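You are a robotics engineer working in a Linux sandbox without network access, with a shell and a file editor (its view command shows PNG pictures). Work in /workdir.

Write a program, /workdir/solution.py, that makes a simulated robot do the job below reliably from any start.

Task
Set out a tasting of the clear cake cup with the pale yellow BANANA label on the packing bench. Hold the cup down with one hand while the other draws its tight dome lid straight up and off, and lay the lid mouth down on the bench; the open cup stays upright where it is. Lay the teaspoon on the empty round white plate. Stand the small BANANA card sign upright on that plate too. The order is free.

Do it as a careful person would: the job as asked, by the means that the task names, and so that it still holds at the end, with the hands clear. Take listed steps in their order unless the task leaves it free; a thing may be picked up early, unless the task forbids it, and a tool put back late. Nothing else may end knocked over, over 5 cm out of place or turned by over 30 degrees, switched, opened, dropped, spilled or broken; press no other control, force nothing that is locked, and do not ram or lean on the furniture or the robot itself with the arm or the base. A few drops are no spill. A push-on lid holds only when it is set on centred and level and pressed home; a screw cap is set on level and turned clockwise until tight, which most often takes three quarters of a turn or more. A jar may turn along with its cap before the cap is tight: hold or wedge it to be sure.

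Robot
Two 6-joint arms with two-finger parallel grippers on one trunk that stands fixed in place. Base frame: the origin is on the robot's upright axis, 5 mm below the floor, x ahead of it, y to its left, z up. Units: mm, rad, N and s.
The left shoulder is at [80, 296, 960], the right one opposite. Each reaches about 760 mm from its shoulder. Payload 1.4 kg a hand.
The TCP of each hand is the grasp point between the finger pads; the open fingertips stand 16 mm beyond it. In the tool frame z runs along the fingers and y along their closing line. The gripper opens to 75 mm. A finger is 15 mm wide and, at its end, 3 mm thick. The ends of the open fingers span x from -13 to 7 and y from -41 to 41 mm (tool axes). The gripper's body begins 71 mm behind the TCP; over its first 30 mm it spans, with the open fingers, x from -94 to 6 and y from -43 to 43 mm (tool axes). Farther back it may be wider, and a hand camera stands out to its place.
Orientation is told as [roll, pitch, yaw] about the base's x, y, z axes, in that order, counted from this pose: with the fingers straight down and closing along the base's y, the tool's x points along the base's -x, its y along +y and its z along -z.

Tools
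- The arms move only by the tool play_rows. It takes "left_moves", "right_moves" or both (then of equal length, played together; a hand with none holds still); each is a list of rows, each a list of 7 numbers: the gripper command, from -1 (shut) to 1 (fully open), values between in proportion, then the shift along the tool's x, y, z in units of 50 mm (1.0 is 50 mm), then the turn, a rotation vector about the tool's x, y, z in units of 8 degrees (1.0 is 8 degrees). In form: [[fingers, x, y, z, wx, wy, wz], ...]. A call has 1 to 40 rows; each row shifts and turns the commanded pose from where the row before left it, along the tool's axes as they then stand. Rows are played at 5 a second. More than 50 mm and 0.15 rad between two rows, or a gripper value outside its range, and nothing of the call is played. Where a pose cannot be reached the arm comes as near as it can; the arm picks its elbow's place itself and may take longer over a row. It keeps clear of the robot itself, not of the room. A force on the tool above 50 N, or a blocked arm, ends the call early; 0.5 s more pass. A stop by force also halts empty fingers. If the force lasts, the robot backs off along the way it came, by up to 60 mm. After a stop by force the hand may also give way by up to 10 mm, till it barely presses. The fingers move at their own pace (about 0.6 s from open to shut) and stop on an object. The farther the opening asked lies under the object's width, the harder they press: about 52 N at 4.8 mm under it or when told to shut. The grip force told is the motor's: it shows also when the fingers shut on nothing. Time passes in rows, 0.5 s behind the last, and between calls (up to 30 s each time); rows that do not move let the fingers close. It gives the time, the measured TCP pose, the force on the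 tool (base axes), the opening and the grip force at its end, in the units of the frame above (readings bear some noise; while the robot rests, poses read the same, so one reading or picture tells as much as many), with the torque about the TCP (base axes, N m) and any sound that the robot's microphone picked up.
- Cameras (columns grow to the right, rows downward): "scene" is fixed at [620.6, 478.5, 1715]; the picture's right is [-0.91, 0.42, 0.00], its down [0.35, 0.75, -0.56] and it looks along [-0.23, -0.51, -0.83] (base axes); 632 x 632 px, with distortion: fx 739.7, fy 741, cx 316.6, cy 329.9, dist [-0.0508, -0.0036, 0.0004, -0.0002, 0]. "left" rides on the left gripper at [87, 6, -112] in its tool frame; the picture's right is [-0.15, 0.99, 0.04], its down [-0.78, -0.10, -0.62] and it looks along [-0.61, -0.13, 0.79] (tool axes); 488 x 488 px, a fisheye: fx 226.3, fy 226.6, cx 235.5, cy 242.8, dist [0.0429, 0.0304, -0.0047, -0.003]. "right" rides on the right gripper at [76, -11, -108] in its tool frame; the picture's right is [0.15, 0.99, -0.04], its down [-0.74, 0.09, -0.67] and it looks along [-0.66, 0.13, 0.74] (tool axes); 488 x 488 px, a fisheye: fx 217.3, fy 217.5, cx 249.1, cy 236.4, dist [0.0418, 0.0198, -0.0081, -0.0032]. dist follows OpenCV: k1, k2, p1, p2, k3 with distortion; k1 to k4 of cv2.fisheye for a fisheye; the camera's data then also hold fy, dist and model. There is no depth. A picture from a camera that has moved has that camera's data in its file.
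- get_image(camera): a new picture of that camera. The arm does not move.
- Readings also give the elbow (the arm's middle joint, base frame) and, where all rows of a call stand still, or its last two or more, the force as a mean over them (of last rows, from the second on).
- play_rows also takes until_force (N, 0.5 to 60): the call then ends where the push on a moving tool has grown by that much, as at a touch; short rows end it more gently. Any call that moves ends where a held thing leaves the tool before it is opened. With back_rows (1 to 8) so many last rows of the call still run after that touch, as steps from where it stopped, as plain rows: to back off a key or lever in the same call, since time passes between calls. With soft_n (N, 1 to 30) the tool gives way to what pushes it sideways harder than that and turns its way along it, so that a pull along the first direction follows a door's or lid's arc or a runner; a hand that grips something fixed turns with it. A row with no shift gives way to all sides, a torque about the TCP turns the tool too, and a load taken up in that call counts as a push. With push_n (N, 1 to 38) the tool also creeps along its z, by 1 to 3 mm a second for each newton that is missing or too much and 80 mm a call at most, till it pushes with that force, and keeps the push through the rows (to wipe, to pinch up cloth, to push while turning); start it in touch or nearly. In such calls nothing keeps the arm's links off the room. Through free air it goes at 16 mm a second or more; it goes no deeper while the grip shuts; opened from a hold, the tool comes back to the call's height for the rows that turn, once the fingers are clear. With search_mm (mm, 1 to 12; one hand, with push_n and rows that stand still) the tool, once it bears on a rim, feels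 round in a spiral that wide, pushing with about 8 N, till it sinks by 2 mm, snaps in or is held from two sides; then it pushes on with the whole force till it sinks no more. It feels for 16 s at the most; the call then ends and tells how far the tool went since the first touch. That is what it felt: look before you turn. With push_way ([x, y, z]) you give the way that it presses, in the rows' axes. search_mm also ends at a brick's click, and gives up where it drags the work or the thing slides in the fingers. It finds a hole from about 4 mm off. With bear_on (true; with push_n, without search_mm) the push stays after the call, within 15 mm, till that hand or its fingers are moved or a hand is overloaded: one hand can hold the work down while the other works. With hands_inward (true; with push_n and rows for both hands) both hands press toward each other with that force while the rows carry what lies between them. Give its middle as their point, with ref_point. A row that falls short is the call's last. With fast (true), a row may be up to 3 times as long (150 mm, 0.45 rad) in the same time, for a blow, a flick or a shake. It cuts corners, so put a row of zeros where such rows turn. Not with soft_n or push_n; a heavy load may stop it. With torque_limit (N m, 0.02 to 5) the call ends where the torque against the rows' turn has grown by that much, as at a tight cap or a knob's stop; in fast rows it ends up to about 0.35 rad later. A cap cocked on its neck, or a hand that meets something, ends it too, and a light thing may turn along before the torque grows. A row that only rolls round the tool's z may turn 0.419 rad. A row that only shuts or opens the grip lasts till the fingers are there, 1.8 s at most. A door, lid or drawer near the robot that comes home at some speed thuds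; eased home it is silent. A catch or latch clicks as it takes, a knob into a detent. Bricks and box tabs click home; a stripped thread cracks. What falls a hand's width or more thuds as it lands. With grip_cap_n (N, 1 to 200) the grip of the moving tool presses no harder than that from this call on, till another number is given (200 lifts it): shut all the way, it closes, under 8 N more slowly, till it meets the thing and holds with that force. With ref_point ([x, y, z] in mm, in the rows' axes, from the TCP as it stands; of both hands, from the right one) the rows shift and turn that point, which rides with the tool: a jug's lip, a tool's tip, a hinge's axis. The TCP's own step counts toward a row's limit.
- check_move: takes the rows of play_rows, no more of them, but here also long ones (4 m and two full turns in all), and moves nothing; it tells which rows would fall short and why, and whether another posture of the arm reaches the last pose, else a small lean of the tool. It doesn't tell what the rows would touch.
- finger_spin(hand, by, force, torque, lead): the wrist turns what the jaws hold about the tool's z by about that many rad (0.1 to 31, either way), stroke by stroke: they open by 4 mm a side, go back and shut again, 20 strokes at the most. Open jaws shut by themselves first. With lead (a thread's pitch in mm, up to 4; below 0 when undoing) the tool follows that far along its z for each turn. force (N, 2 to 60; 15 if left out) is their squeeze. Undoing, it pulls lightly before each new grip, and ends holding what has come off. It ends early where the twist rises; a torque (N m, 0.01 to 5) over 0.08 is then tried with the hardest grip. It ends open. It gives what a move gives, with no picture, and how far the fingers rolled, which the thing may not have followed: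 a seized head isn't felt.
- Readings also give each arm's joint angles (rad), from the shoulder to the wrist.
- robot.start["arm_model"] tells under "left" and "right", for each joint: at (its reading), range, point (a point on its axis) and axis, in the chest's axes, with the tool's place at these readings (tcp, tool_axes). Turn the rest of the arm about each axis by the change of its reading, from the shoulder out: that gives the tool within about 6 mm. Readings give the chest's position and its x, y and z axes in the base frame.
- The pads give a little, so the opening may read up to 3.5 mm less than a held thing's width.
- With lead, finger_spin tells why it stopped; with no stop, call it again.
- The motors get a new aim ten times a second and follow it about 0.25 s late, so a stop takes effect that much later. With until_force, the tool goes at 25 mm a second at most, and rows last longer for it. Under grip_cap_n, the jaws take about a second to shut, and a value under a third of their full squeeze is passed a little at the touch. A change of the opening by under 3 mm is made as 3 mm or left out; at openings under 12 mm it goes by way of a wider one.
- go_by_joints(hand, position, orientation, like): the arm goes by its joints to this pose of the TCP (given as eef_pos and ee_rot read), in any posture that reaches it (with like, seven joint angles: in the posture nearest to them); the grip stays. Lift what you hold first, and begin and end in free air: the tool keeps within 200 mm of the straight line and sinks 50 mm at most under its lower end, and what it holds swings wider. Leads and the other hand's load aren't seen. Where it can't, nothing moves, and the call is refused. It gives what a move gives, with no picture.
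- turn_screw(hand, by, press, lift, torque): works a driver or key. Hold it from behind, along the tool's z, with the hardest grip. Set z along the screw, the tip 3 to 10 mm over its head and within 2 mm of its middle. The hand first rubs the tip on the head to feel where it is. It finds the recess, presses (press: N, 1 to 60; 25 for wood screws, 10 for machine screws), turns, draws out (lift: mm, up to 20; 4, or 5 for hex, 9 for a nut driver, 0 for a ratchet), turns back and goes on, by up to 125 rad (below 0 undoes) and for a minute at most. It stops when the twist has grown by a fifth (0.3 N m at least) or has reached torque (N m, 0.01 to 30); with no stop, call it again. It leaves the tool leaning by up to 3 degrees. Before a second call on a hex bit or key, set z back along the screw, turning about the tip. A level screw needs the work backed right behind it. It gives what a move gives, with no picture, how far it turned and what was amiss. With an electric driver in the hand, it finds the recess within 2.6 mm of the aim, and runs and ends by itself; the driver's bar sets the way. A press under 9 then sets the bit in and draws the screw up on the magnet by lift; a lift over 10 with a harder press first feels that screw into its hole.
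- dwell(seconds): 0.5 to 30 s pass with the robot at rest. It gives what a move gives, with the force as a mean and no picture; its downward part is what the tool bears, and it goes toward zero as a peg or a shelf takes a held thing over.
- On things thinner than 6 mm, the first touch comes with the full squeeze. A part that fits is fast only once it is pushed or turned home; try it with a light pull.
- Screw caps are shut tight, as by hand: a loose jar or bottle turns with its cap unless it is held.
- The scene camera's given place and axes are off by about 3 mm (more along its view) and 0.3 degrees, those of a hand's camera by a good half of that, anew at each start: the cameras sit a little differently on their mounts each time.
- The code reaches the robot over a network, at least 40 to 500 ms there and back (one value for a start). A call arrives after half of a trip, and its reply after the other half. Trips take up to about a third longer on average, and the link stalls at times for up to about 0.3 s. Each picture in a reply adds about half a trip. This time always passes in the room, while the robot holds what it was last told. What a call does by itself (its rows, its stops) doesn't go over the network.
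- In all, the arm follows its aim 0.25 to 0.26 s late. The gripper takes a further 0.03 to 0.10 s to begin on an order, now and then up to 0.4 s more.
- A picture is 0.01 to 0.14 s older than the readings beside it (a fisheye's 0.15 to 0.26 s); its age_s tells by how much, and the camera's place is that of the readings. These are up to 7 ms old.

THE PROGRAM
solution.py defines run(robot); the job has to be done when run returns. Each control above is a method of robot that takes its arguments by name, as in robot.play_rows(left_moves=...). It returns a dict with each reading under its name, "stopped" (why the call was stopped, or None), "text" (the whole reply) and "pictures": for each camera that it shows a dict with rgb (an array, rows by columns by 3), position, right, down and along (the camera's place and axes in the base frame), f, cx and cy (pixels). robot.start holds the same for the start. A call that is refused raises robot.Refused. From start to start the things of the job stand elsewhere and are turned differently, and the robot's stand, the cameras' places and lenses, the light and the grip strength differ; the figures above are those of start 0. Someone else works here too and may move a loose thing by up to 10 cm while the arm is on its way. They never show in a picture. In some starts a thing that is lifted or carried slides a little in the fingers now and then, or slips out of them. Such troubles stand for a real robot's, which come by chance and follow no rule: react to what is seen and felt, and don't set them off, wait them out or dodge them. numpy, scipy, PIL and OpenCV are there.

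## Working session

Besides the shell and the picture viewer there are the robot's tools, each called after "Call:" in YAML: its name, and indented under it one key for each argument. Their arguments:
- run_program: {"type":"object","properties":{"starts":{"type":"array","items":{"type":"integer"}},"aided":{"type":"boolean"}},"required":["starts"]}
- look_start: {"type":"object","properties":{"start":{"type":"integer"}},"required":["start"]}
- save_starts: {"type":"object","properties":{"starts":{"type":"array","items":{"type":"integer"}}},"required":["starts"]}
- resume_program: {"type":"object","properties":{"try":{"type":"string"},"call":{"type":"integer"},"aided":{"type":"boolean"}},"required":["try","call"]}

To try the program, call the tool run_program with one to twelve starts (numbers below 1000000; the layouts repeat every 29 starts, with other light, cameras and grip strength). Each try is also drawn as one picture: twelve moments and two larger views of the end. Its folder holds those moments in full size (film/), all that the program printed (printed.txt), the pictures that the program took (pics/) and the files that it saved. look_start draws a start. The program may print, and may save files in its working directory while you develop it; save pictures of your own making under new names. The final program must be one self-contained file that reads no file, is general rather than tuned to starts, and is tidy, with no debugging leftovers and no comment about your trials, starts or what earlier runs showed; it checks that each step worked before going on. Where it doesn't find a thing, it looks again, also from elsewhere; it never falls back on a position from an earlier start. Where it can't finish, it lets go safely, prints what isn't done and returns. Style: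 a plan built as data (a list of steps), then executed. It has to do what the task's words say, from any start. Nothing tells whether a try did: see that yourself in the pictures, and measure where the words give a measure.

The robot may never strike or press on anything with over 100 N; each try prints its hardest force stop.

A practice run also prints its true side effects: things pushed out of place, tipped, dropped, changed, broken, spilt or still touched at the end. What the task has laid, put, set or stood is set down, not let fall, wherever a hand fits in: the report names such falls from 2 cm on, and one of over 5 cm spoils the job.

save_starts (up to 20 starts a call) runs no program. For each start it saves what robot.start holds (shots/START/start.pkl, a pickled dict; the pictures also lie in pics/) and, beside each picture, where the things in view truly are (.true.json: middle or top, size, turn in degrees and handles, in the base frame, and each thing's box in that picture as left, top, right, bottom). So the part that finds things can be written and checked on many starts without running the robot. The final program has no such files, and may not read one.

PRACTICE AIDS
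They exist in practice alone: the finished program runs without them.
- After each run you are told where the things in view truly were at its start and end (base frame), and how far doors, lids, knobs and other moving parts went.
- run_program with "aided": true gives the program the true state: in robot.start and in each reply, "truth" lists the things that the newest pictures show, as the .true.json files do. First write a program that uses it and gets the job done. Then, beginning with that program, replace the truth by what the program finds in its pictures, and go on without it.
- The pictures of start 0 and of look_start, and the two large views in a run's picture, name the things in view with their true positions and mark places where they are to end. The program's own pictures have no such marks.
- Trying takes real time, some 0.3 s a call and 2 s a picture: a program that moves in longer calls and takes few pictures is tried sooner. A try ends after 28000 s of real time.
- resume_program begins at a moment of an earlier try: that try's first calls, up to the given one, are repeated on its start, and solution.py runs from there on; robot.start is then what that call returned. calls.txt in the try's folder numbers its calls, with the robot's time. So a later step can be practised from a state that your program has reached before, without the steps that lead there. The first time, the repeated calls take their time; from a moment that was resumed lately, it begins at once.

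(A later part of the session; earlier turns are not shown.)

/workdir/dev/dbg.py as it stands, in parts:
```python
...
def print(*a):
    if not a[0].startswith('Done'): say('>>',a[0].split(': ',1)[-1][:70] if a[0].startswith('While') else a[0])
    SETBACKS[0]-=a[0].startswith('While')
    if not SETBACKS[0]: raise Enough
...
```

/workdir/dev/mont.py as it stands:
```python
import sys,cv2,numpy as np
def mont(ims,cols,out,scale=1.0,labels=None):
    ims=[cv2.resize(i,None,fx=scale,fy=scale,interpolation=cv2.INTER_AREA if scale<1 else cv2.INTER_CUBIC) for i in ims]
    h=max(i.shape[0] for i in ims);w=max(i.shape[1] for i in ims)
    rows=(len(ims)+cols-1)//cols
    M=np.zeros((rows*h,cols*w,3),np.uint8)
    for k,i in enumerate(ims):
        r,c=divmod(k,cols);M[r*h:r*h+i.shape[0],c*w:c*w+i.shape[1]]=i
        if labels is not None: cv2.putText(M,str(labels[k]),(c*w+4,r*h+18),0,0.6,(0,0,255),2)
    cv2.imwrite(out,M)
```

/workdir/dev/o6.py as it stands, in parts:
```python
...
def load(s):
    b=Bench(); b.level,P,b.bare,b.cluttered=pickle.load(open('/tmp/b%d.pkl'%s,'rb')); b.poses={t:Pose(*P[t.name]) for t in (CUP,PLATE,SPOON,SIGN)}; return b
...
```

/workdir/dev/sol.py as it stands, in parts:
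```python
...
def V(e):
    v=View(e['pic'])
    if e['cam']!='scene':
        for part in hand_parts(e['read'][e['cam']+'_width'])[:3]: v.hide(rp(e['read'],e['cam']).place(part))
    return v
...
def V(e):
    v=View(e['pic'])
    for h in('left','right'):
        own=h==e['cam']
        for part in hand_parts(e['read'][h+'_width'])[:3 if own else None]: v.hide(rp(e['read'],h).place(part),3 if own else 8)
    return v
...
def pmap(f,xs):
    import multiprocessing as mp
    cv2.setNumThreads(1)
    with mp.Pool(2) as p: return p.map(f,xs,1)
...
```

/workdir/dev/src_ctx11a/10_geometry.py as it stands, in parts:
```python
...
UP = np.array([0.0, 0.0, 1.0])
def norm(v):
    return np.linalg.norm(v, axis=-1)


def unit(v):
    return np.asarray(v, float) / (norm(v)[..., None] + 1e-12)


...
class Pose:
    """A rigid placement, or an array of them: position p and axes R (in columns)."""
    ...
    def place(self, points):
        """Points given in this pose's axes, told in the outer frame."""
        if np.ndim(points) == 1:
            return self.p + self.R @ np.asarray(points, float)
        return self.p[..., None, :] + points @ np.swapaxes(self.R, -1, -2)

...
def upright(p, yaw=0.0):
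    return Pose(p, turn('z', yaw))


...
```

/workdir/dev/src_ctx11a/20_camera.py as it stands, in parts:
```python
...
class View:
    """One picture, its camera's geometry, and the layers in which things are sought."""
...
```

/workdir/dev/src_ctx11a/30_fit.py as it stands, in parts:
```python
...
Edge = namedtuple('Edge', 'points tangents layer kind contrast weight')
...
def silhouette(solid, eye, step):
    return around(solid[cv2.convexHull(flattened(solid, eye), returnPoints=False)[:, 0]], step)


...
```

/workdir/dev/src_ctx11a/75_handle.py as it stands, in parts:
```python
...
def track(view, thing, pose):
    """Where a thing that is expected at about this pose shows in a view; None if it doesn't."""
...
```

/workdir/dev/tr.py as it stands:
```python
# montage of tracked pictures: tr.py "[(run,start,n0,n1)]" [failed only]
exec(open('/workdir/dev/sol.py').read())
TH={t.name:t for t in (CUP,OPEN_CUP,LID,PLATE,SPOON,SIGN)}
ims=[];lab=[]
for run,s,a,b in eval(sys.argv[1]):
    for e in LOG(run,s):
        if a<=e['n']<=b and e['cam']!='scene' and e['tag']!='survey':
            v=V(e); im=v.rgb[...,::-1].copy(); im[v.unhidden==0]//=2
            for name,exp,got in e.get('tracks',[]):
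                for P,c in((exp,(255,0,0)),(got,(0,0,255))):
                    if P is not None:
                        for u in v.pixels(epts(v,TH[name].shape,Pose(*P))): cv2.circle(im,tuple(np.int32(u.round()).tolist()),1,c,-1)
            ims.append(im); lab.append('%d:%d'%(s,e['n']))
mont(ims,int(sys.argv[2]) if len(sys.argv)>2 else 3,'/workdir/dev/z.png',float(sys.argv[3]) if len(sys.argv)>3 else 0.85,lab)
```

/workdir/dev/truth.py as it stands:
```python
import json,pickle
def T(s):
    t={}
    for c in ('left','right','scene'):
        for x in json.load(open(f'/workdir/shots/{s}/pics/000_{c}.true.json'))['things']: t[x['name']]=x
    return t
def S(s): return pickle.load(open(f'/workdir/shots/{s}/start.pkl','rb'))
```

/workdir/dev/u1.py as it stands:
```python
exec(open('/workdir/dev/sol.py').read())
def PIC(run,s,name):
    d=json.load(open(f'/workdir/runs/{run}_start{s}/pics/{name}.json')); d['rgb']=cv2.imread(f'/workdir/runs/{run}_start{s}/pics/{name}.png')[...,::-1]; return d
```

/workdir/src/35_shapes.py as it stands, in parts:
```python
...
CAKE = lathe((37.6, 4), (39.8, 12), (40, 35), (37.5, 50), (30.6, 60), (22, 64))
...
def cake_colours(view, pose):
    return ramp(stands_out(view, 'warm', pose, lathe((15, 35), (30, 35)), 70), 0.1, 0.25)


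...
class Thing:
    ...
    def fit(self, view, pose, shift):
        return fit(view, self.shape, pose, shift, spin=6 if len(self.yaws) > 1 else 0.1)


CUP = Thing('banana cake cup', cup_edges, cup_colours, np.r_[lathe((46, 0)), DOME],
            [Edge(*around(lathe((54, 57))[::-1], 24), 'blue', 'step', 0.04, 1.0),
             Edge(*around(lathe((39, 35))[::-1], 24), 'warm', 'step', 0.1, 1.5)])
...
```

View /workdir/dev/z.png

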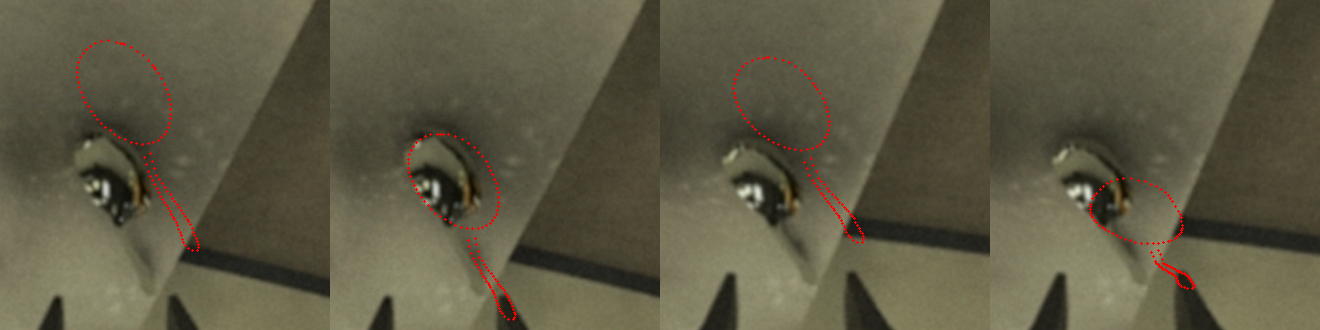

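```bash
cd /workdir && cat > dev/u5.py <<'E'
import os; os.environ['OMP_NUM_THREADS']=os.environ['OPENBLAS_NUM_THREADS']='1'
exec(open('/workdir/dev/sol.py').read())
def one(d):
    o=[]
    try: L=pickle.load(open(d+'/log.pkl','rb'))
    except Exception: return o
    for e in L:
        for name,exp,got in e.get('tracks',[]):
            if name==CUP.name:
                v=V(e); P=Pose(*exp); s=CUP.fit(v,Pose(*got) if got else P,6); t=None if got else track(v,CUP,P)
                o.append((d.split('/')[-1],e['n'],e['cam'],s.quality,CUP.colours(v,s.pose),got is not None,t is not None))
    return o
R=sum(pmap(one,sorted(glob.glob('/workdir/runs/05[1-9]*')+glob.glob('/workdir/runs/067*')+glob.glob('/workdir/runs/076*'))),[])
print(len(R),np.percentile([r[3] for r in R],(1,5,25,50))*100)
for r in R:
    if not r[5] or r[3]<0.23 or r[4]<0.39: print(r[0],r[1],r[2],'%.2f %.2f'%r[3:5],r[5],r[6])
E
python3 dev/u5.py
```

```text
393 [11.7 26.9 33.4 38.6]
052_start106 278 right 0.41 0.35 True False
052_start106 299 right 0.42 0.26 False False
052_start106 358 right 0.43 0.40 False True
052_start125 96 right 0.46 0.39 True False
057_start144 96 right 0.12 0.24 False True
057_start144 111 right 0.16 0.00 False False
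057_start144 125 right 0.09 0.00 False False
057_start144 148 right 0.08 1.00 False True
059_start209 62 right 0.11 1.00 False True
059_start209 76 right 0.07 1.00 False True
067_start209 67 right 0.12 1.00 False False
067_start23 160 right 0.23 0.00 False False
067_start23 175 right 0.28 0.00 False False
067_start23 189 right 0.30 0.00 False False
076_start227 271 right 0.16 0.40 False False
076_start227 285 right 0.17 0.40 False False
```

```bash
cd /workdir && python3 dev/tr.py "[('052',106,299,299),('057',144,111,111),('067',209,67,67),('067',23,175,175),('076',227,271,271),('057',144,125,125)]" 3 0.8
```

```text
(no output)
```

View /workdir/dev/z.png

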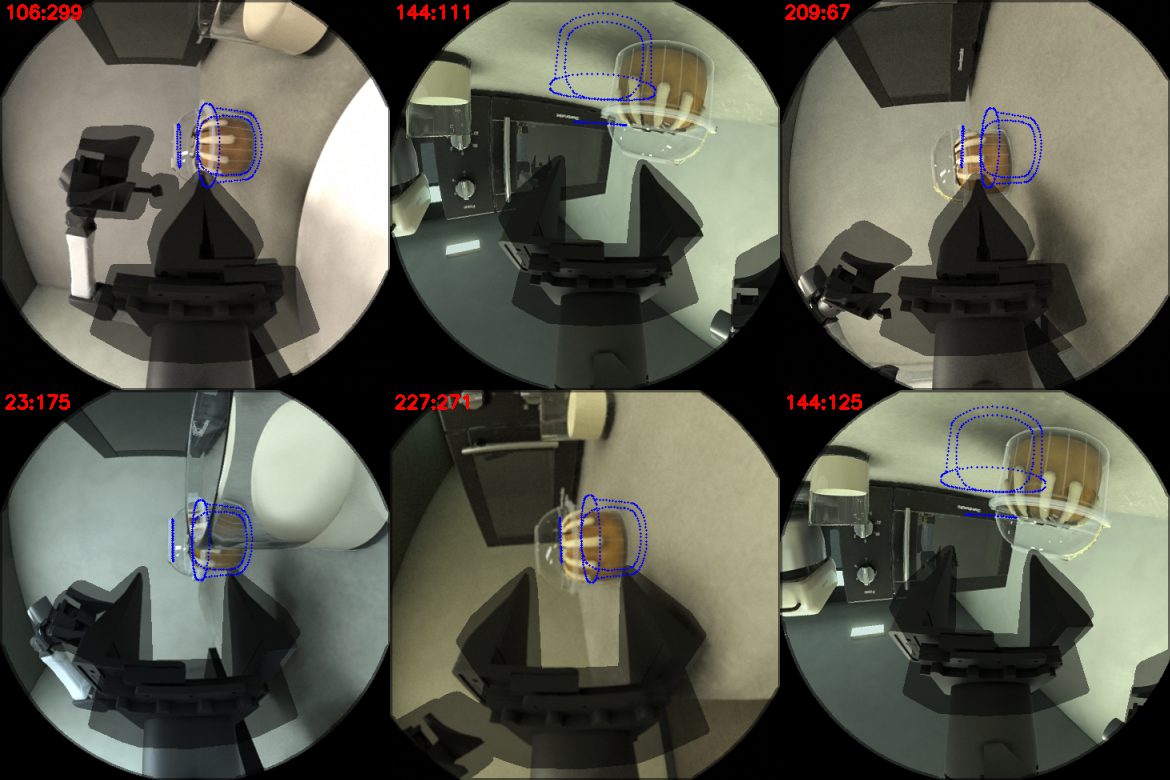

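```bash
cd /workdir && cat > dev/u6.py <<'E'
import os; os.environ['OMP_NUM_THREADS']=os.environ['OPENBLAS_NUM_THREADS']='1'
exec(open('/workdir/dev/u1.py').read())
CK=Thing('cake',lambda eye:[Edge(*silhouette(CAKE, eye, 4), 'warm', 'step', 0.15, 1.5)],cake_colours,CAKE,[],least_quality=0.25)
def one(d):
    o=[]
    try: L=pickle.load(open(d+'/log.pkl','rb'))
    except Exception: return o
    for e in L:
        for name,exp,got in e.get('tracks',[]):
            if name==CUP.name:
                v=V(e); P=Pose(*exp); c=track(v,CK,P); t=track(v,CUP,c or P); q=CK.fit(v,c or P,6).quality
                ref=Pose(*got) if got else t
                def err(x):
                    if not(x and ref): return np.full(3,np.nan)
                    d_=x.place(UP*40)-ref.place(UP*40); s=unit(ref.p+UP*40-v.camera.p); return np.r_[d_@s,norm(d_-(d_@s)*s),norm(x.place(UP*92)-ref.place(UP*92))]
                o.append((d.split('/')[-1],e['n'],e['cam'],q,got is not None,c is not None,t is not None,err(c),err(t)))
    return o
R=sum(pmap(one,sorted(glob.glob('/workdir/runs/05[2-9]*')+glob.glob('/workdir/runs/067*')+glob.glob('/workdir/runs/076*'))),[])
print(len(R),np.percentile([r[3] for r in R],(1,5,25,50))*100)
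for cam in('left','right'):
  for k in(7,8): print(cam,np.nanpercentile([r[k] for r in R if r[2]==cam],(2,25,50,75,98),0).T.round(1).tolist())
for r in R:
    if not all(r[4:7]) or r[8][2]>4: print(*r[:3],'%.2f'%r[3],*r[4:])
P=upright((524,137,907),-168)
for n in(84,109,129,152):
    v=View(PIC('075',225,'%03d_left'%n)); c=track(v,CK,P); print(n,c and c.p,CK.fit(v,c or P,6).quality,cake_colours(v,c or P),track(v,CUP,c or P))
E
time python3 dev/u6.py
```

```text
320 [ 6.3  9.  16.4 20.3]
left [[-6.5, -3.5, -2.0, 0.8, 8.2], [0.5, 0.8, 1.1, 1.9, 3.2], [1.9, 4.3, 5.3, 7.0, 9.6]]
left [[-0.3, 0.0, 0.0, 0.0, 0.4], [0.0, 0.0, 0.0, 0.0, 0.2], [0.0, 0.0, 0.0, 0.0, 0.6]]
right [[-11.2, -4.2, -2.0, 9.2, 22.2], [0.2, 0.8, 1.7, 3.9, 13.4], [0.7, 2.4, 5.3, 14.0, 25.3]]
right [[-4.7, 0.0, 0.0, 0.2, 13.3], [0.0, 0.0, 0.1, 0.2, 7.3], [0.0, 0.0, 0.2, 0.6, 15.2]]
052_start106 67 left 0.19 True False True [nan nan nan] [0. 0. 0.]
052_start106 70 left 0.18 True False True [nan nan nan] [0. 0. 0.]
052_start106 87 left 0.20 True False True [nan nan nan] [0. 0. 0.]
052_start106 107 left 0.18 True False True [nan nan nan] [0. 0. 0.]
052_start106 111 left 0.07 True False True [nan nan nan] [0. 0. 0.]
052_start106 167 left 0.21 True False True [nan nan nan] [0. 0. 0.]
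052_start106 175 left 0.19 True False True [nan nan nan] [0. 0. 0.]
052_start106 193 left 0.16 True False True [nan nan nan] [0. 0. 0.]
052_start106 206 right 0.21 True False True [nan nan nan] [0.4 0.3 1.4]
052_start106 217 left 0.22 True False True [nan nan nan] [0. 0. 0.]
052_start106 220 left 0.10 True False True [nan nan nan] [0. 0. 0.]
052_start106 282 left 0.20 True False True [nan nan nan] [0. 0. 0.]
052_start106 284 left 0.18 True False True [nan nan nan] [0. 0. 0.]
052_start106 299 right 0.30 False True False [nan nan nan] [nan nan nan]
052_start106 319 left 0.21 True False True [nan nan nan] [0. 0. 0.]
052_start106 324 left 0.18 True False True [nan nan nan] [0. 0. 0.]
052_start106 340 left 0.21 True False True [nan nan nan] [0. 0. 0.]
052_start106 343 left 0.20 True False True [nan nan nan] [0. 0. 0.]
052_start106 358 right 0.29 False True True [-1.1  0.5  0.9] [0. 0. 0.]
052_start106 379 left 0.19 True False True [nan nan nan] [0. 0. 0.]
052_start106 381 left 0.20 True False True [nan nan nan] [0. 0. 0.]
052_start106 399 left 0.17 True False True [nan nan nan] [0. 0. 0.]
052_start106 407 right 0.25 True True True [17.  10.  18.7] [13.3  6.4 14. ]
052_start106 419 left 0.15 True False True [nan nan nan] [0. 0. 0.]
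052_start106 429 left 0.17 True False True [nan nan nan] [0. 0. 0.]
052_start120 73 right 0.19 True False True [nan nan nan] [-0.4  0.1  0.7]
052_start120 76 left 0.11 True False True [nan nan nan] [0. 0. 0.]
052_start120 81 left 0.17 True False True [nan nan nan] [0. 0. 0.]
052_start120 100 left 0.22 True False True [nan nan nan] [0. 0. 0.]
052_start120 104 right 0.17 True False True [nan nan nan] [0. 0. 0.]
052_start120 107 right 0.21 True False True [nan nan nan] [0. 0. 0.]
052_start120 116 left 0.19 True False True [nan nan nan] [0. 0. 0.]
052_start121 61 right 0.16 True False True [nan nan nan] [0. 0. 0.]
052_start121 64 left 0.07 True False True [nan nan nan] [0. 0. 0.]
052_start121 66 right 0.16 True False True [nan nan nan] [0. 0. 0.]
052_start121 70 right 0.18 True False True [nan nan nan] [0. 0. 0.]
052_start121 79 left 0.06 True False True [nan nan nan] [0. 0. 0.]
052_start121 82 left 0.18 True False True [nan nan nan] [0. 0. 0.]
052_start123 62 right 0.20 True False True [nan nan nan] [0. 0. 0.]
052_start123 65 left 0.18 True False True [nan nan nan] [0. 0. 0.]
052_start123 68 right 0.15 True False True [nan nan nan] [0. 0. 0.]
052_start123 72 right 0.22 True False True [nan nan nan] [0. 0. 0.]
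052_start123 85 left 0.18 True False True [nan nan nan] [0. 0. 0.]
052_start123 92 left 0.18 True False True [nan nan nan] [0. 0. 0.]
052_start124 62 right 0.34 True True True [1.4 2.1 6.7] [2.2 1.6 4.2]
052_start124 64 left 0.17 True False True [nan nan nan] [0. 0. 0.]
052_start124 68 right 0.38 True True True [-10.6   3.7  13.2] [-5.3  1.9  5.4]
052_start124 78 right 0.29 True True True [1.  1.3 0.6] [-3.1  2.1  6.1]
052_start124 87 left 0.17 True False True [nan nan nan] [0. 0. 0.]
052_start125 60 left 0.20 True False True [nan nan nan] [0. 0. 0.]
052_start125 63 left 0.21 True False True [nan nan nan] [0. 0. 0.]
052_start125 81 left 0.18 True False True [nan nan nan] [0. 0. 0.]
052_start125 84 left 0.20 True False True [nan nan nan] [0. 0. 0.]
052_start23 75 left 0.12 True False True [nan nan nan] [0. 0. 0.]
052_start23 77 right 0.33 True True True [-8.9  3.3 11.2] [-4.7  2.   6.9]
052_start23 95 left 0.14 True False True [nan nan nan] [0. 0. 0.]
052_start7 55 right 0.23 True False True [nan nan nan] [0. 0. 0.]
052_start7 58 left 0.21 True False True [nan nan nan] [0. 0. 0.]
052_start7 79 left 0.08 True False True [nan nan nan] [0. 0. 0.]
053_start126 60 right 0.16 True False True [nan nan nan] [0. 0. 0.]
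053_start126 63 left 0.13 True False True [nan nan nan] [0. 0. 0.]
053_start126 65 right 0.16 True False True [nan nan nan] [0. 0. 0.]
053_start126 68 right 0.18 True False True [nan nan nan] [0. 0. 0.]
053_start126 87 left 0.08 True False True [nan nan nan] [0. 0. 0.]
053_start126 93 left 0.14 True False True [nan nan nan] [0. 0. 0.]
053_start127 56 right 0.24 True False True [nan nan nan] [0. 0. 0.]
053_start127 62 left 0.17 True False True [nan nan nan] [0. 0. 0.]
053_start127 65 right 0.16 True False True [nan nan nan] [0. 0. 0.]
053_start127 70 right 0.20 True False True [nan nan nan] [0. 0. 0.]
053_start127 88 left 0.11 True False True [nan nan nan] [0. 0. 0.]
053_start127 94 left 0.14 True False True [nan nan nan] [0. 0. 0.]
053_start128 82 left 0.16 True False True [nan nan nan] [0. 0. 0.]
053_start128 88 right 0.20 True False True [nan nan nan] [0. 0. 0.]
053_start128 106 left 0.12 True False True [nan nan nan] [0. 0. 0.]
053_start128 111 left 0.08 True False True [nan nan nan] [0. 0. 0.]
053_start129 70 right 0.32 True True True [-11.8   4.1  14.6] [-5.8  2.4  8.7]
053_start129 74 left 0.18 True False True [nan nan nan] [0. 0. 0.]
053_start129 77 left 0.23 True False True [nan nan nan] [0. 0. 0.]
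053_start129 98 left 0.24 True False True [nan nan nan] [0. 0. 0.]
053_start129 102 right 0.33 True True True [-11.    3.9  13.8] [-6.2  2.8  9.5]
053_start129 111 right 0.22 True False True [nan nan nan] [0. 0. 0.]
053_start129 125 left 0.18 True False True [nan nan nan] [0. 0. 0.]
053_start129 128 left 0.20 True False True [nan nan nan] [0. 0. 0.]
053_start130 93 left 0.21 True False True [nan nan nan] [0. 0. 0.]
053_start131 62 right 0.21 True False True [nan nan nan] [0. 0. 0.]
053_start131 66 left 0.16 True False True [nan nan nan] [0. 0. 0.]
053_start131 69 left 0.11 True False True [nan nan nan] [0. 0. 0.]
053_start131 88 left 0.13 True False True [nan nan nan] [0. 0. 0.]
053_start131 91 right 0.21 True False True [nan nan nan] [0. 0. 0.]
053_start131 95 right 0.20 True False True [nan nan nan] [0. 0. 0.]
053_start131 110 left 0.12 True False True [nan nan nan] [0. 0. 0.]
053_start131 113 left 0.06 True False True [nan nan nan] [0. 0. 0.]
053_start133 93 right 0.18 True False True [nan nan nan] [0. 0. 0.]
053_start133 104 left 0.12 True False True [nan nan nan] [0. 0. 0.]
053_start133 106 right 0.15 True False True [nan nan nan] [0. 0. 0.]
053_start133 109 right 0.19 True False True [nan nan nan] [0. 0. 0.]
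053_start133 125 left 0.10 True False True [nan nan nan] [0. 0. 0.]
053_start133 129 left 0.16 True False True [nan nan nan] [0. 0. 0.]
053_start134 87 right 0.20 True False True [nan nan nan] [0. 0. 0.]
053_start134 91 left 0.19 True False True [nan nan nan] [0. 0. 0.]
053_start134 94 left 0.20 True False True [nan nan nan] [0. 0. 0.]
053_start134 111 left 0.21 True False True [nan nan nan] [0. 0. 0.]
053_start134 114 right 0.15 True False True [nan nan nan] [0. 0. 0.]
053_start134 117 right 0.19 True False True [nan nan nan] [0. 0. 0.]
053_start134 125 left 0.14 True False True [nan nan nan] [0. 0. 0.]
053_start134 128 left 0.20 True False True [nan nan nan] [0. 0. 0.]
053_start136 78 left 0.16 True False True [nan nan nan] [0. 0. 0.]
053_start136 80 left 0.16 True False True [nan nan nan] [0. 0. 0.]
053_start137 84 right 0.20 True False True [nan nan nan] [0. 0. 0.]
053_start137 87 left 0.20 True False True [nan nan nan] [0. 0. 0.]
053_start137 89 right 0.21 True False True [nan nan nan] [0. 0. 0.]
053_start137 92 right 0.21 True False True [nan nan nan] [0. 0. 0.]
053_start137 105 left 0.11 True False True [nan nan nan] [0. 0. 0.]
053_start137 108 left 0.13 True False True [nan nan nan] [0. 0. 0.]
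057_start130 67 left 0.24 True False True [nan nan nan] [0. 0. 0.]
057_start130 91 left 0.23 True False True [nan nan nan] [0. 0. 0.]
057_start130 99 right 0.34 True True True [17.5  6.3 25.5] [21.1  7.3 28.3]
057_start133 115 right 0.19 True False True [nan nan nan] [0. 0. 0.]
057_start133 126 left 0.13 True False True [nan nan nan] [0. 0. 0.]
057_start133 128 right 0.18 True False True [nan nan nan] [0. 0. 0.]
057_start133 131 right 0.19 True False True [nan nan nan] [0. 0. 0.]
057_start133 145 left 0.09 True False True [nan nan nan] [0. 0. 0.]
057_start133 148 left 0.17 True False True [nan nan nan] [0. 0. 0.]
057_start139 63 left 0.15 True False True [nan nan nan] [0. 0. 0.]
057_start139 69 right 0.23 True False True [nan nan nan] [0. 0. 0.]
057_start139 77 left 0.16 True False True [nan nan nan] [0. 0. 0.]
057_start141 108 left 0.23 True False True [nan nan nan] [0. 0. 0.]
057_start141 111 left 0.20 True False True [nan nan nan] [0. 0. 0.]
057_start142 65 right 0.17 True False True [nan nan nan] [0. 0. 0.]
057_start142 68 left 0.23 True False True [nan nan nan] [0. 0. 0.]
057_start142 70 right 0.16 True False True [nan nan nan] [0. 0. 0.]
057_start142 73 right 0.15 True False True [nan nan nan] [0. 0. 0.]
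057_start142 92 left 0.18 True False True [nan nan nan] [0. 0. 0.]
057_start143 63 right 0.21 True False True [nan nan nan] [0. 0. 0.]
057_start143 66 left 0.08 True False True [nan nan nan] [0. 0. 0.]
057_start143 68 right 0.23 True False True [nan nan nan] [0. 0. 0.]
057_start143 71 right 0.25 True False True [nan nan nan] [0. 0. 0.]
057_start143 85 left 0.14 True False True [nan nan nan] [0. 0. 0.]
057_start143 90 left 0.13 True False True [nan nan nan] [0. 0. 0.]
057_start144 96 right 0.10 False False True [nan nan nan] [0. 0. 0.]
057_start144 111 right 0.05 False False False [nan nan nan] [nan nan nan]
057_start144 125 right 0.10 False False False [nan nan nan] [nan nan nan]
057_start144 148 right 0.09 False False True [nan nan nan] [0. 0. 0.]
057_start145 60 right 0.24 True False True [nan nan nan] [0. 0. 0.]
057_start145 63 left 0.10 True False True [nan nan nan] [0. 0. 0.]
057_start145 65 right 0.23 True False True [nan nan nan] [0. 0. 0.]
057_start145 75 left 0.10 True False True [nan nan nan] [0. 0. 0.]
057_start145 80 left 0.07 True False True [nan nan nan] [0. 0. 0.]
057_start146 81 left 0.21 True False True [nan nan nan] [0. 0. 0.]
057_start146 84 left 0.15 True False True [nan nan nan] [0. 0. 0.]
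057_start146 99 right 0.47 True True True [-1.6  0.2  0.7] [1.4 1.  4.4]
057_start155 57 left 0.17 True False True [nan nan nan] [0. 0. 0.]
057_start155 63 right 0.22 True False True [nan nan nan] [0. 0. 0.]
057_start155 75 left 0.19 True False True [nan nan nan] [0. 0. 0.]
057_start155 82 left 0.10 True False True [nan nan nan] [0. 0. 0.]
059_start200 60 right 0.11 True False True [nan nan nan] [0. 0. 0.]
059_start200 64 left 0.18 True False True [nan nan nan] [0. 0. 0.]
059_start200 66 right 0.11 True False True [nan nan nan] [0. 0. 0.]
059_start200 69 right 0.24 True False True [nan nan nan] [0. 0. 0.]
059_start200 76 left 0.14 True False True [nan nan nan] [0. 0. 0.]
059_start208 65 right 0.17 True False True [nan nan nan] [0. 0. 0.]
059_start208 68 left 0.15 True False True [nan nan nan] [0. 0. 0.]
059_start208 74 right 0.19 True False True [nan nan nan] [0. 0. 0.]
059_start208 77 right 0.20 True False True [nan nan nan] [0. 0. 0.]
059_start208 89 left 0.14 True False True [nan nan nan] [0. 0. 0.]
059_start209 62 right 0.28 False True True [ 1.6 13.6 12.4] [0. 0. 0.]
059_start209 76 right 0.29 False True True [-0.3 13.8 13.8] [0. 0. 0.]
059_start209 93 right 0.06 True False True [nan nan nan] [-3.3  1.3  2.8]
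059_start209 96 right 0.42 True True True [15.   4.4 17.6] [10.8  3.9 15.2]
059_start209 99 left 0.19 True False True [nan nan nan] [0. 0. 0.]
059_start209 102 left 0.16 True False True [nan nan nan] [0.1 0.  0.1]
067_start106 66 left 0.21 True False True [nan nan nan] [0. 0. 0.]
067_start106 70 left 0.20 True False True [nan nan nan] [0. 0. 0.]
067_start106 88 left 0.20 True False True [nan nan nan] [0. 0. 0.]
067_start106 107 left 0.17 True False True [nan nan nan] [0. 0. 0.]
067_start106 110 left 0.10 True False True [nan nan nan] [0. 0. 0.]
067_start106 165 left 0.18 True False True [nan nan nan] [0. 0. 0.]
067_start106 172 right 0.23 True False True [nan nan nan] [0. 0. 0.]
067_start106 185 left 0.08 True False True [nan nan nan] [0. 0. 0.]
067_start106 188 left 0.14 True False True [nan nan nan] [0. 0. 0.]
067_start106 247 left 0.15 True False True [nan nan nan] [0. 0. 0.]
067_start106 255 right 0.25 True False True [nan nan nan] [0. 0. 0.]
067_start106 265 left 0.17 True False True [nan nan nan] [0. 0. 0.]
067_start106 269 left 0.11 True False True [nan nan nan] [0. 0. 0.]
067_start106 341 right 0.24 True False True [nan nan nan] [0. 0. 0.]
067_start106 348 left 0.20 True False True [nan nan nan] [0. 0. 0.]
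067_start106 351 left 0.18 True False True [nan nan nan] [0. 0. 0.]
067_start106 377 left 0.18 True False True [nan nan nan] [0. 0. 0.]
067_start106 380 left 0.18 True False True [nan nan nan] [0. 0. 0.]
067_start106 390 right 0.29 True True True [1.5 0.8 4.2] [2.6 1.3 4.2]
067_start200 87 right 0.19 True False True [nan nan nan] [0. 0. 0.]
067_start200 90 left 0.19 True False True [nan nan nan] [0. 0. 0.]
067_start200 92 right 0.21 True False True [nan nan nan] [0. 0. 0.]
067_start200 96 right 0.23 True True True [-4.1  1.2  2.4] [1.1 1.  4.3]
067_start200 106 left 0.22 True False True [nan nan nan] [0. 0. 0.]
067_start208 54 right 0.17 True False True [nan nan nan] [0. 0. 0.]
067_start208 58 left 0.06 True False True [nan nan nan] [0. 0. 0.]
067_start208 62 right 0.18 True False True [nan nan nan] [0. 0. 0.]
067_start208 65 right 0.20 True False True [nan nan nan] [0. 0. 0.]
067_start209 63 right 0.25 True True True [ 2.  13.2 12. ] [ 2.  13.6 13.7]
067_start209 67 right 0.37 False True True [4.7 1.7 3.7] [0. 0. 0.]
067_start209 82 right 0.27 True True True [21.2  7.8 18.5] [19.5  7.4 16.9]
067_start209 86 left 0.11 True False True [nan nan nan] [0. 0. 0.]
067_start209 89 left 0.16 True False True [nan nan nan] [0. 0. 0.]
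067_start209 105 left 0.14 True False True [nan nan nan] [0. 0. 0.]
067_start209 108 right 0.33 True True True [23.   7.7 20.4] [20.9  7.9 18.1]
067_start209 111 right 0.21 True False True [nan nan nan] [0. 0. 0.]
067_start209 119 left 0.21 True False True [nan nan nan] [0. 0. 0.]
067_start209 124 left 0.18 True False True [nan nan nan] [0. 0. 0.]
067_start23 88 left 0.13 True False True [nan nan nan] [0. 0. 0.]
067_start23 102 left 0.08 True False True [nan nan nan] [0. 0. 0.]
067_start23 160 right 0.09 False False False [nan nan nan] [nan nan nan]
067_start23 175 right 0.15 False False False [nan nan nan] [nan nan nan]
067_start23 189 right 0.20 False False False [nan nan nan] [nan nan nan]
067_start7 55 right 0.23 True False True [nan nan nan] [0. 0. 0.]
067_start7 58 left 0.20 True False True [nan nan nan] [0. 0. 0.]
067_start7 62 right 0.24 True False True [nan nan nan] [0. 0. 0.]
067_start7 80 left 0.09 True False True [nan nan nan] [0. 0. 0.]
076_start222 64 left 0.14 True False True [nan nan nan] [0. 0. 0.]
076_start222 67 left 0.17 True False True [nan nan nan] [0. 0. 0.]
076_start222 85 left 0.19 True False True [nan nan nan] [0. 0. 0.]
076_start222 93 right 0.25 True False True [nan nan nan] [0. 0. 0.]
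076_start222 105 left 0.14 True False True [nan nan nan] [0. 0. 0.]
076_start222 110 left 0.12 True False True [nan nan nan] [0. 0. 0.]
076_start227 68 right 0.18 True False True [nan nan nan] [0. 0. 0.]
076_start227 72 left 0.18 True False True [nan nan nan] [0. 0. 0.]
076_start227 75 left 0.18 True False True [nan nan nan] [0. 0. 0.]
076_start227 93 left 0.22 True False True [nan nan nan] [0. 0. 0.]
076_start227 98 right 0.30 True True False [27.6 13.3 38.4] [nan nan nan]
076_start227 117 left 0.23 True False True [nan nan nan] [0. 0. 0.]
076_start227 173 left 0.20 True False True [nan nan nan] [0. 0. 0.]
076_start227 176 left 0.17 True False True [nan nan nan] [0. 0. 0.]
076_start227 204 left 0.20 True False True [nan nan nan] [0. 0. 0.]
076_start227 207 left 0.17 True False True [nan nan nan] [0. 0. 0.]
076_start227 271 right 0.28 False True True [21.9  5.5 23. ] [0. 0. 0.]
076_start227 285 right 0.29 False True False [nan nan nan] [nan nan nan]
84 None 0.07378941686095497 0.73437643 None
109 None 0.06864024235514372 0.8862396 None
129 None 0.07581470180339367 0.9022591 None
152 None 0.07069375884880047 0.9184553 None
real	1m50.833s
user	3m21.458s
sys	0m1.332s
```

```bash
cd /workdir && wc -l src/*.py && cat src/85_open.py
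```

```text
   12 src/00_head.py
  203 src/10_geometry.py
   96 src/20_camera.py
  116 src/30_fit.py
  178 src/35_shapes.py
   78 src/40_find.py
  175 src/50_arms.py
   69 src/60_bench.py
  137 src/65_survey.py
  122 src/70_transfer.py
   86 src/75_handle.py
  101 src/80_lid.py
  203 src/85_open.py
   61 src/90_plan.py
 1637 total


# ---------------------------------------------------------------- opening the cup

def approach(bench, arm, thing, grasp):
    """Brings the hand to where a grasp on the cup, or on a lid lying on it, begins. Returns the pose as seen."""
    station, pose = backed(grasp, 45, 35), bench.poses[CUP if thing is CUP else OPEN_CUP]
    arm.travel(pose @ station, bench.low_road)
    return close_in(arm, thing, pose, [station])


def holds_lid(arm):
    return arm.width > CROWN_WIDTH - 2.5


def pinch_crown(bench, arm, thing, pinch):
    """The fingers start low on the dome and ride up to the crown's edge. Returns the pose as this hand sees it."""
    arm.opening = FULL_OPENING
    pose = approach(bench, arm, thing, pinch)
    for depth in (5, 7.5, 3.5):
        pose = close_in(arm, thing, pose, [backed(pinch, 5, 9)])
        arm.reach(pose @ pinch.raised(-depth), within=1.2, nudges=5)
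        arm.grip(CROWN_WIDTH - 5, 3)
        with suppress(Slip):
            arm.budge(-8 * UP)
        arm.grip(CROWN_WIDTH - 8)
        if holds_lid(arm):
            return pose
        arm.grip(FULL_OPENING)
    raise Setback('the fingers find no hold on the lid')


def leave_lid(arm):
    arm.load = NO_LOAD
    arm.grip(FULL_OPENING)
    arm.follow([arm.command.raised(30), backed(arm.command, 40, 75)], 10)


def easiest_pinch(bench, arm, poses):
    """A grip on the crown that suits the arm with the lid at all of these poses."""
    corner, down = combinations(CORNERS, (20, 27, 34))
    pinches = crown_grip(corner, down)
    costs = sum(pinch_costs(bench, arm, pose @ pinches) for pose in poses) + down
    if np.isinf(costs.min()):
        raise Setback('the lid is out of reach')
    return pinches[np.argmin(costs)]


def nudge_cup(bench, arm, nudge):
    """Slides and turns the shut cup by its lid."""
    cup = bench.poses[CUP]
    pinch = easiest_pinch(bench, arm, [cup, cup @ nudge])
    seen = pinch_crown(bench, arm, CUP, pinch)
    arm.ease_off()
    start = arm.pose.shifted(((seen @ pinch).p - arm.pose.p) * (1, 1, 0))
    pivot, bench.poses[CUP] = Pose(seen.p, cup.R), cup @ nudge
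    arm.reach(pivot @ nudge @ pivot.inverse() @ start, within=2.5, pace=4, nudges=4)
    leave_lid(arm)


def take_hold(arm, cup, hold):
    """The fingertips have to get under the lid's flange. They tend to rise on the way in, most on a stretched arm."""
    cup = close_in(arm, CUP, cup, [backed(hold, 45, 35)], within=1.5)
    for dip in (0, 3, 6) if arm.opening else (5, 10, 15):
        cup = close_in(arm, CUP, cup, [backed(hold, 20, 2)], within=1.5)
        arm.glide(cup @ hold.raised(-dip))
        arm.reach(cup @ hold, within=1.2, nudges=4)
        if arm.pose.p[2] < (cup @ hold).p[2] + 5:
            return
        arm.glide(cup @ backed(hold, 30))
    raise Setback('the fingers find no hold on the cup')


class Tug:
    """The two hands at work on the cup: they `pull` it and its lid apart, and `lean` on each other for friction (N)."""

    def __init__(self, body, holder, puller):
        self.body, self.holder, self.puller = body, holder, puller
        self.at_rest = {arm: arm.command for arm in body.arms}
        self.gripping = holder.opening > 0
        along = way_of(puller.pose)
        self.upward = UP - 0.2 * self.gripping * along
        self.across = unit(np.cross(along, np.cross(way_of(holder.pose), along)))
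        self.lever = holder.pose.place((0, 0, 16)) - puller.pose.place((5, 0, 10))
        self.highest = puller.pose.p[2] + 28
        self.lean, self.pull, self.slips = 3, 0, 0

    @property
    def popped(self):
        return 'pop' in self.body.sounds

    @property
    def hopeless(self):
        return not holds_lid(self.puller) or self.pull > 19 or self.slips > 13 or self.puller.pose.p[2] > self.highest

    @property
    def slippage(self):
        return self.puller.pose.p[2] - self.holder.pose.p[2] - self.holder.width

    def exert(self, rows):
        """Both hands shift toward the holding one, lest it spring far at the pop. Tells whether they had room."""
        holder, puller = self.holder, self.puller
        drawing = self.pull * self.upward - self.lean * self.across
        holding = 0.55 * self.pull * UP - 2 * self.across - drawing
        aims = {puller: straining(puller.side, self.at_rest[puller], drawing, np.cross(self.lever, drawing)),
                holder: straining(holder.side, self.at_rest[holder], holding)}
        give = 1.5 * (3 - self.lean) * self.gripping * self.across
        with suppress(Slip):
            return self.body.sweep({arm: aim.shifted(give) for arm, aim in aims.items()}, rows)
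        return True

    def clasp(self):
        if self.gripping:
            self.holder.grip(CORNER_WIDTH, self.lean + 2)
            self.holder.opening = max(self.holder.width - 3.5, CORNER_WIDTH)

    def lean_harder(self, by):
        self.lean = min(self.lean + by, 12 if self.gripping else 24)

    def pull_apart(self):
        """Pulls ever harder till the lid pops, and leans harder whenever the hold on the cup slips."""
        self.exert(6)
        self.clasp()
        while not self.popped and not self.hopeless:
            before = self.slippage
            if not self.exert(2):
                self.lean_harder(-0.5)
                self.pull += 0.25
            elif self.slippage < before + 1.5 or self.pull < 2:
                self.lean_harder(min(self.slips / 4, 1) if self.gripping else 0.5)
                self.pull += 0.5
            elif not self.popped:
                self.lean_harder(1.5)
                self.slips += 1
                self.clasp()

    def part(self):
        """Lifts the lid if it is off, and takes the holding hand away."""
        holder, puller = self.holder, self.puller
        aims = {puller: self.at_rest[puller].raised(70 * self.popped), holder: backed(self.at_rest[holder], 10)}
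        with suppress(Slip):
            self.body.sweep(aims, 12)
        if self.gripping:
            holder.open_wide()
        holder.follow([backed(holder.command, 35, 15), backed(holder.command, 70, 70)], 12)


def draw_lid(body, bench, plan):
    holder, puller = plan.holder, plan.puller
    holder.opening = FULL_OPENING if holder is body.left else 0
    cup = approach(bench, holder, CUP, plan.hold)
    pinch_crown(bench, puller, CUP, plan.pinch)
    take_hold(holder, cup, plan.hold)
    puller.carry(LID, plan.pinch)
    tug = Tug(body, holder, puller)
    with suppress(Setback):
        tug.pull_apart()
    with suppress(Setback):
        tug.part()
    if not tug.popped:
        puller.load = NO_LOAD
        raise Setback('the lid did not come off')
    bench.lid_is_off, bench.poses[OPEN_CUP] = True, bench.poses.pop(CUP)
    holder.travel(PARKED[holder.side], bench.high_road)


def lay_lid(bench, arm, spot):
    """The lid's far edge lands first; under a light grip it then swings level."""
    if not holds_lid(arm):
        arm.load = NO_LOAD
        raise Slip('the lid has slipped out of the fingers')
    final = spot @ LAYING
    arm.travel(final.raised(45), bench.low_road, pace=15)
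    arm.reach(final.raised(35), within=4, nudges=3)
    arm.touch_down(final)
    arm.grip(CROWN_WIDTH - 8, 6)
    arm.budge(-6 * UP)
    arm.budge(14 * UP)
    bench.poses[LID] = spot
    leave_lid(arm)


def open_cup(body, bench):
    """The right arm's reach is tight, so the plan goes by where its own camera sees the cup."""
    plan = plan_opening(body, bench, bench.poses[CUP].p)
    seen = approach(bench, body.right, CUP, plan.pinch if plan.puller is body.right else plan.hold)
    plan, bench.cup_home = plan_opening(body, bench, seen.p), bench.cup_home or bench.poses[CUP]
    if max(plan.nudge.gap(Pose())) > 1:
        body.right.travel(PARKED['right'], bench.low_road)
        nudge_cup(bench, body.left, plan.nudge)
    spot = spot_for_lid(bench, plan.puller, seen.p)
    draw_lid(body, bench, plan)
    lay_lid(bench, plan.puller, spot)


def move_lid(body, bench):
    """Takes a lid that has fallen back onto the cup to the bench."""
    arm, lid = body.left, bench.poses[OPEN_CUP]
    spot, pinch = spot_for_lid(bench, arm, lid.p), easiest_pinch(bench, arm, [lid])
    pinch_crown(bench, arm, LID, pinch)
    arm.carry(LID, pinch)
    arm.budge(55 * UP)
    lay_lid(bench, arm, spot)
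```

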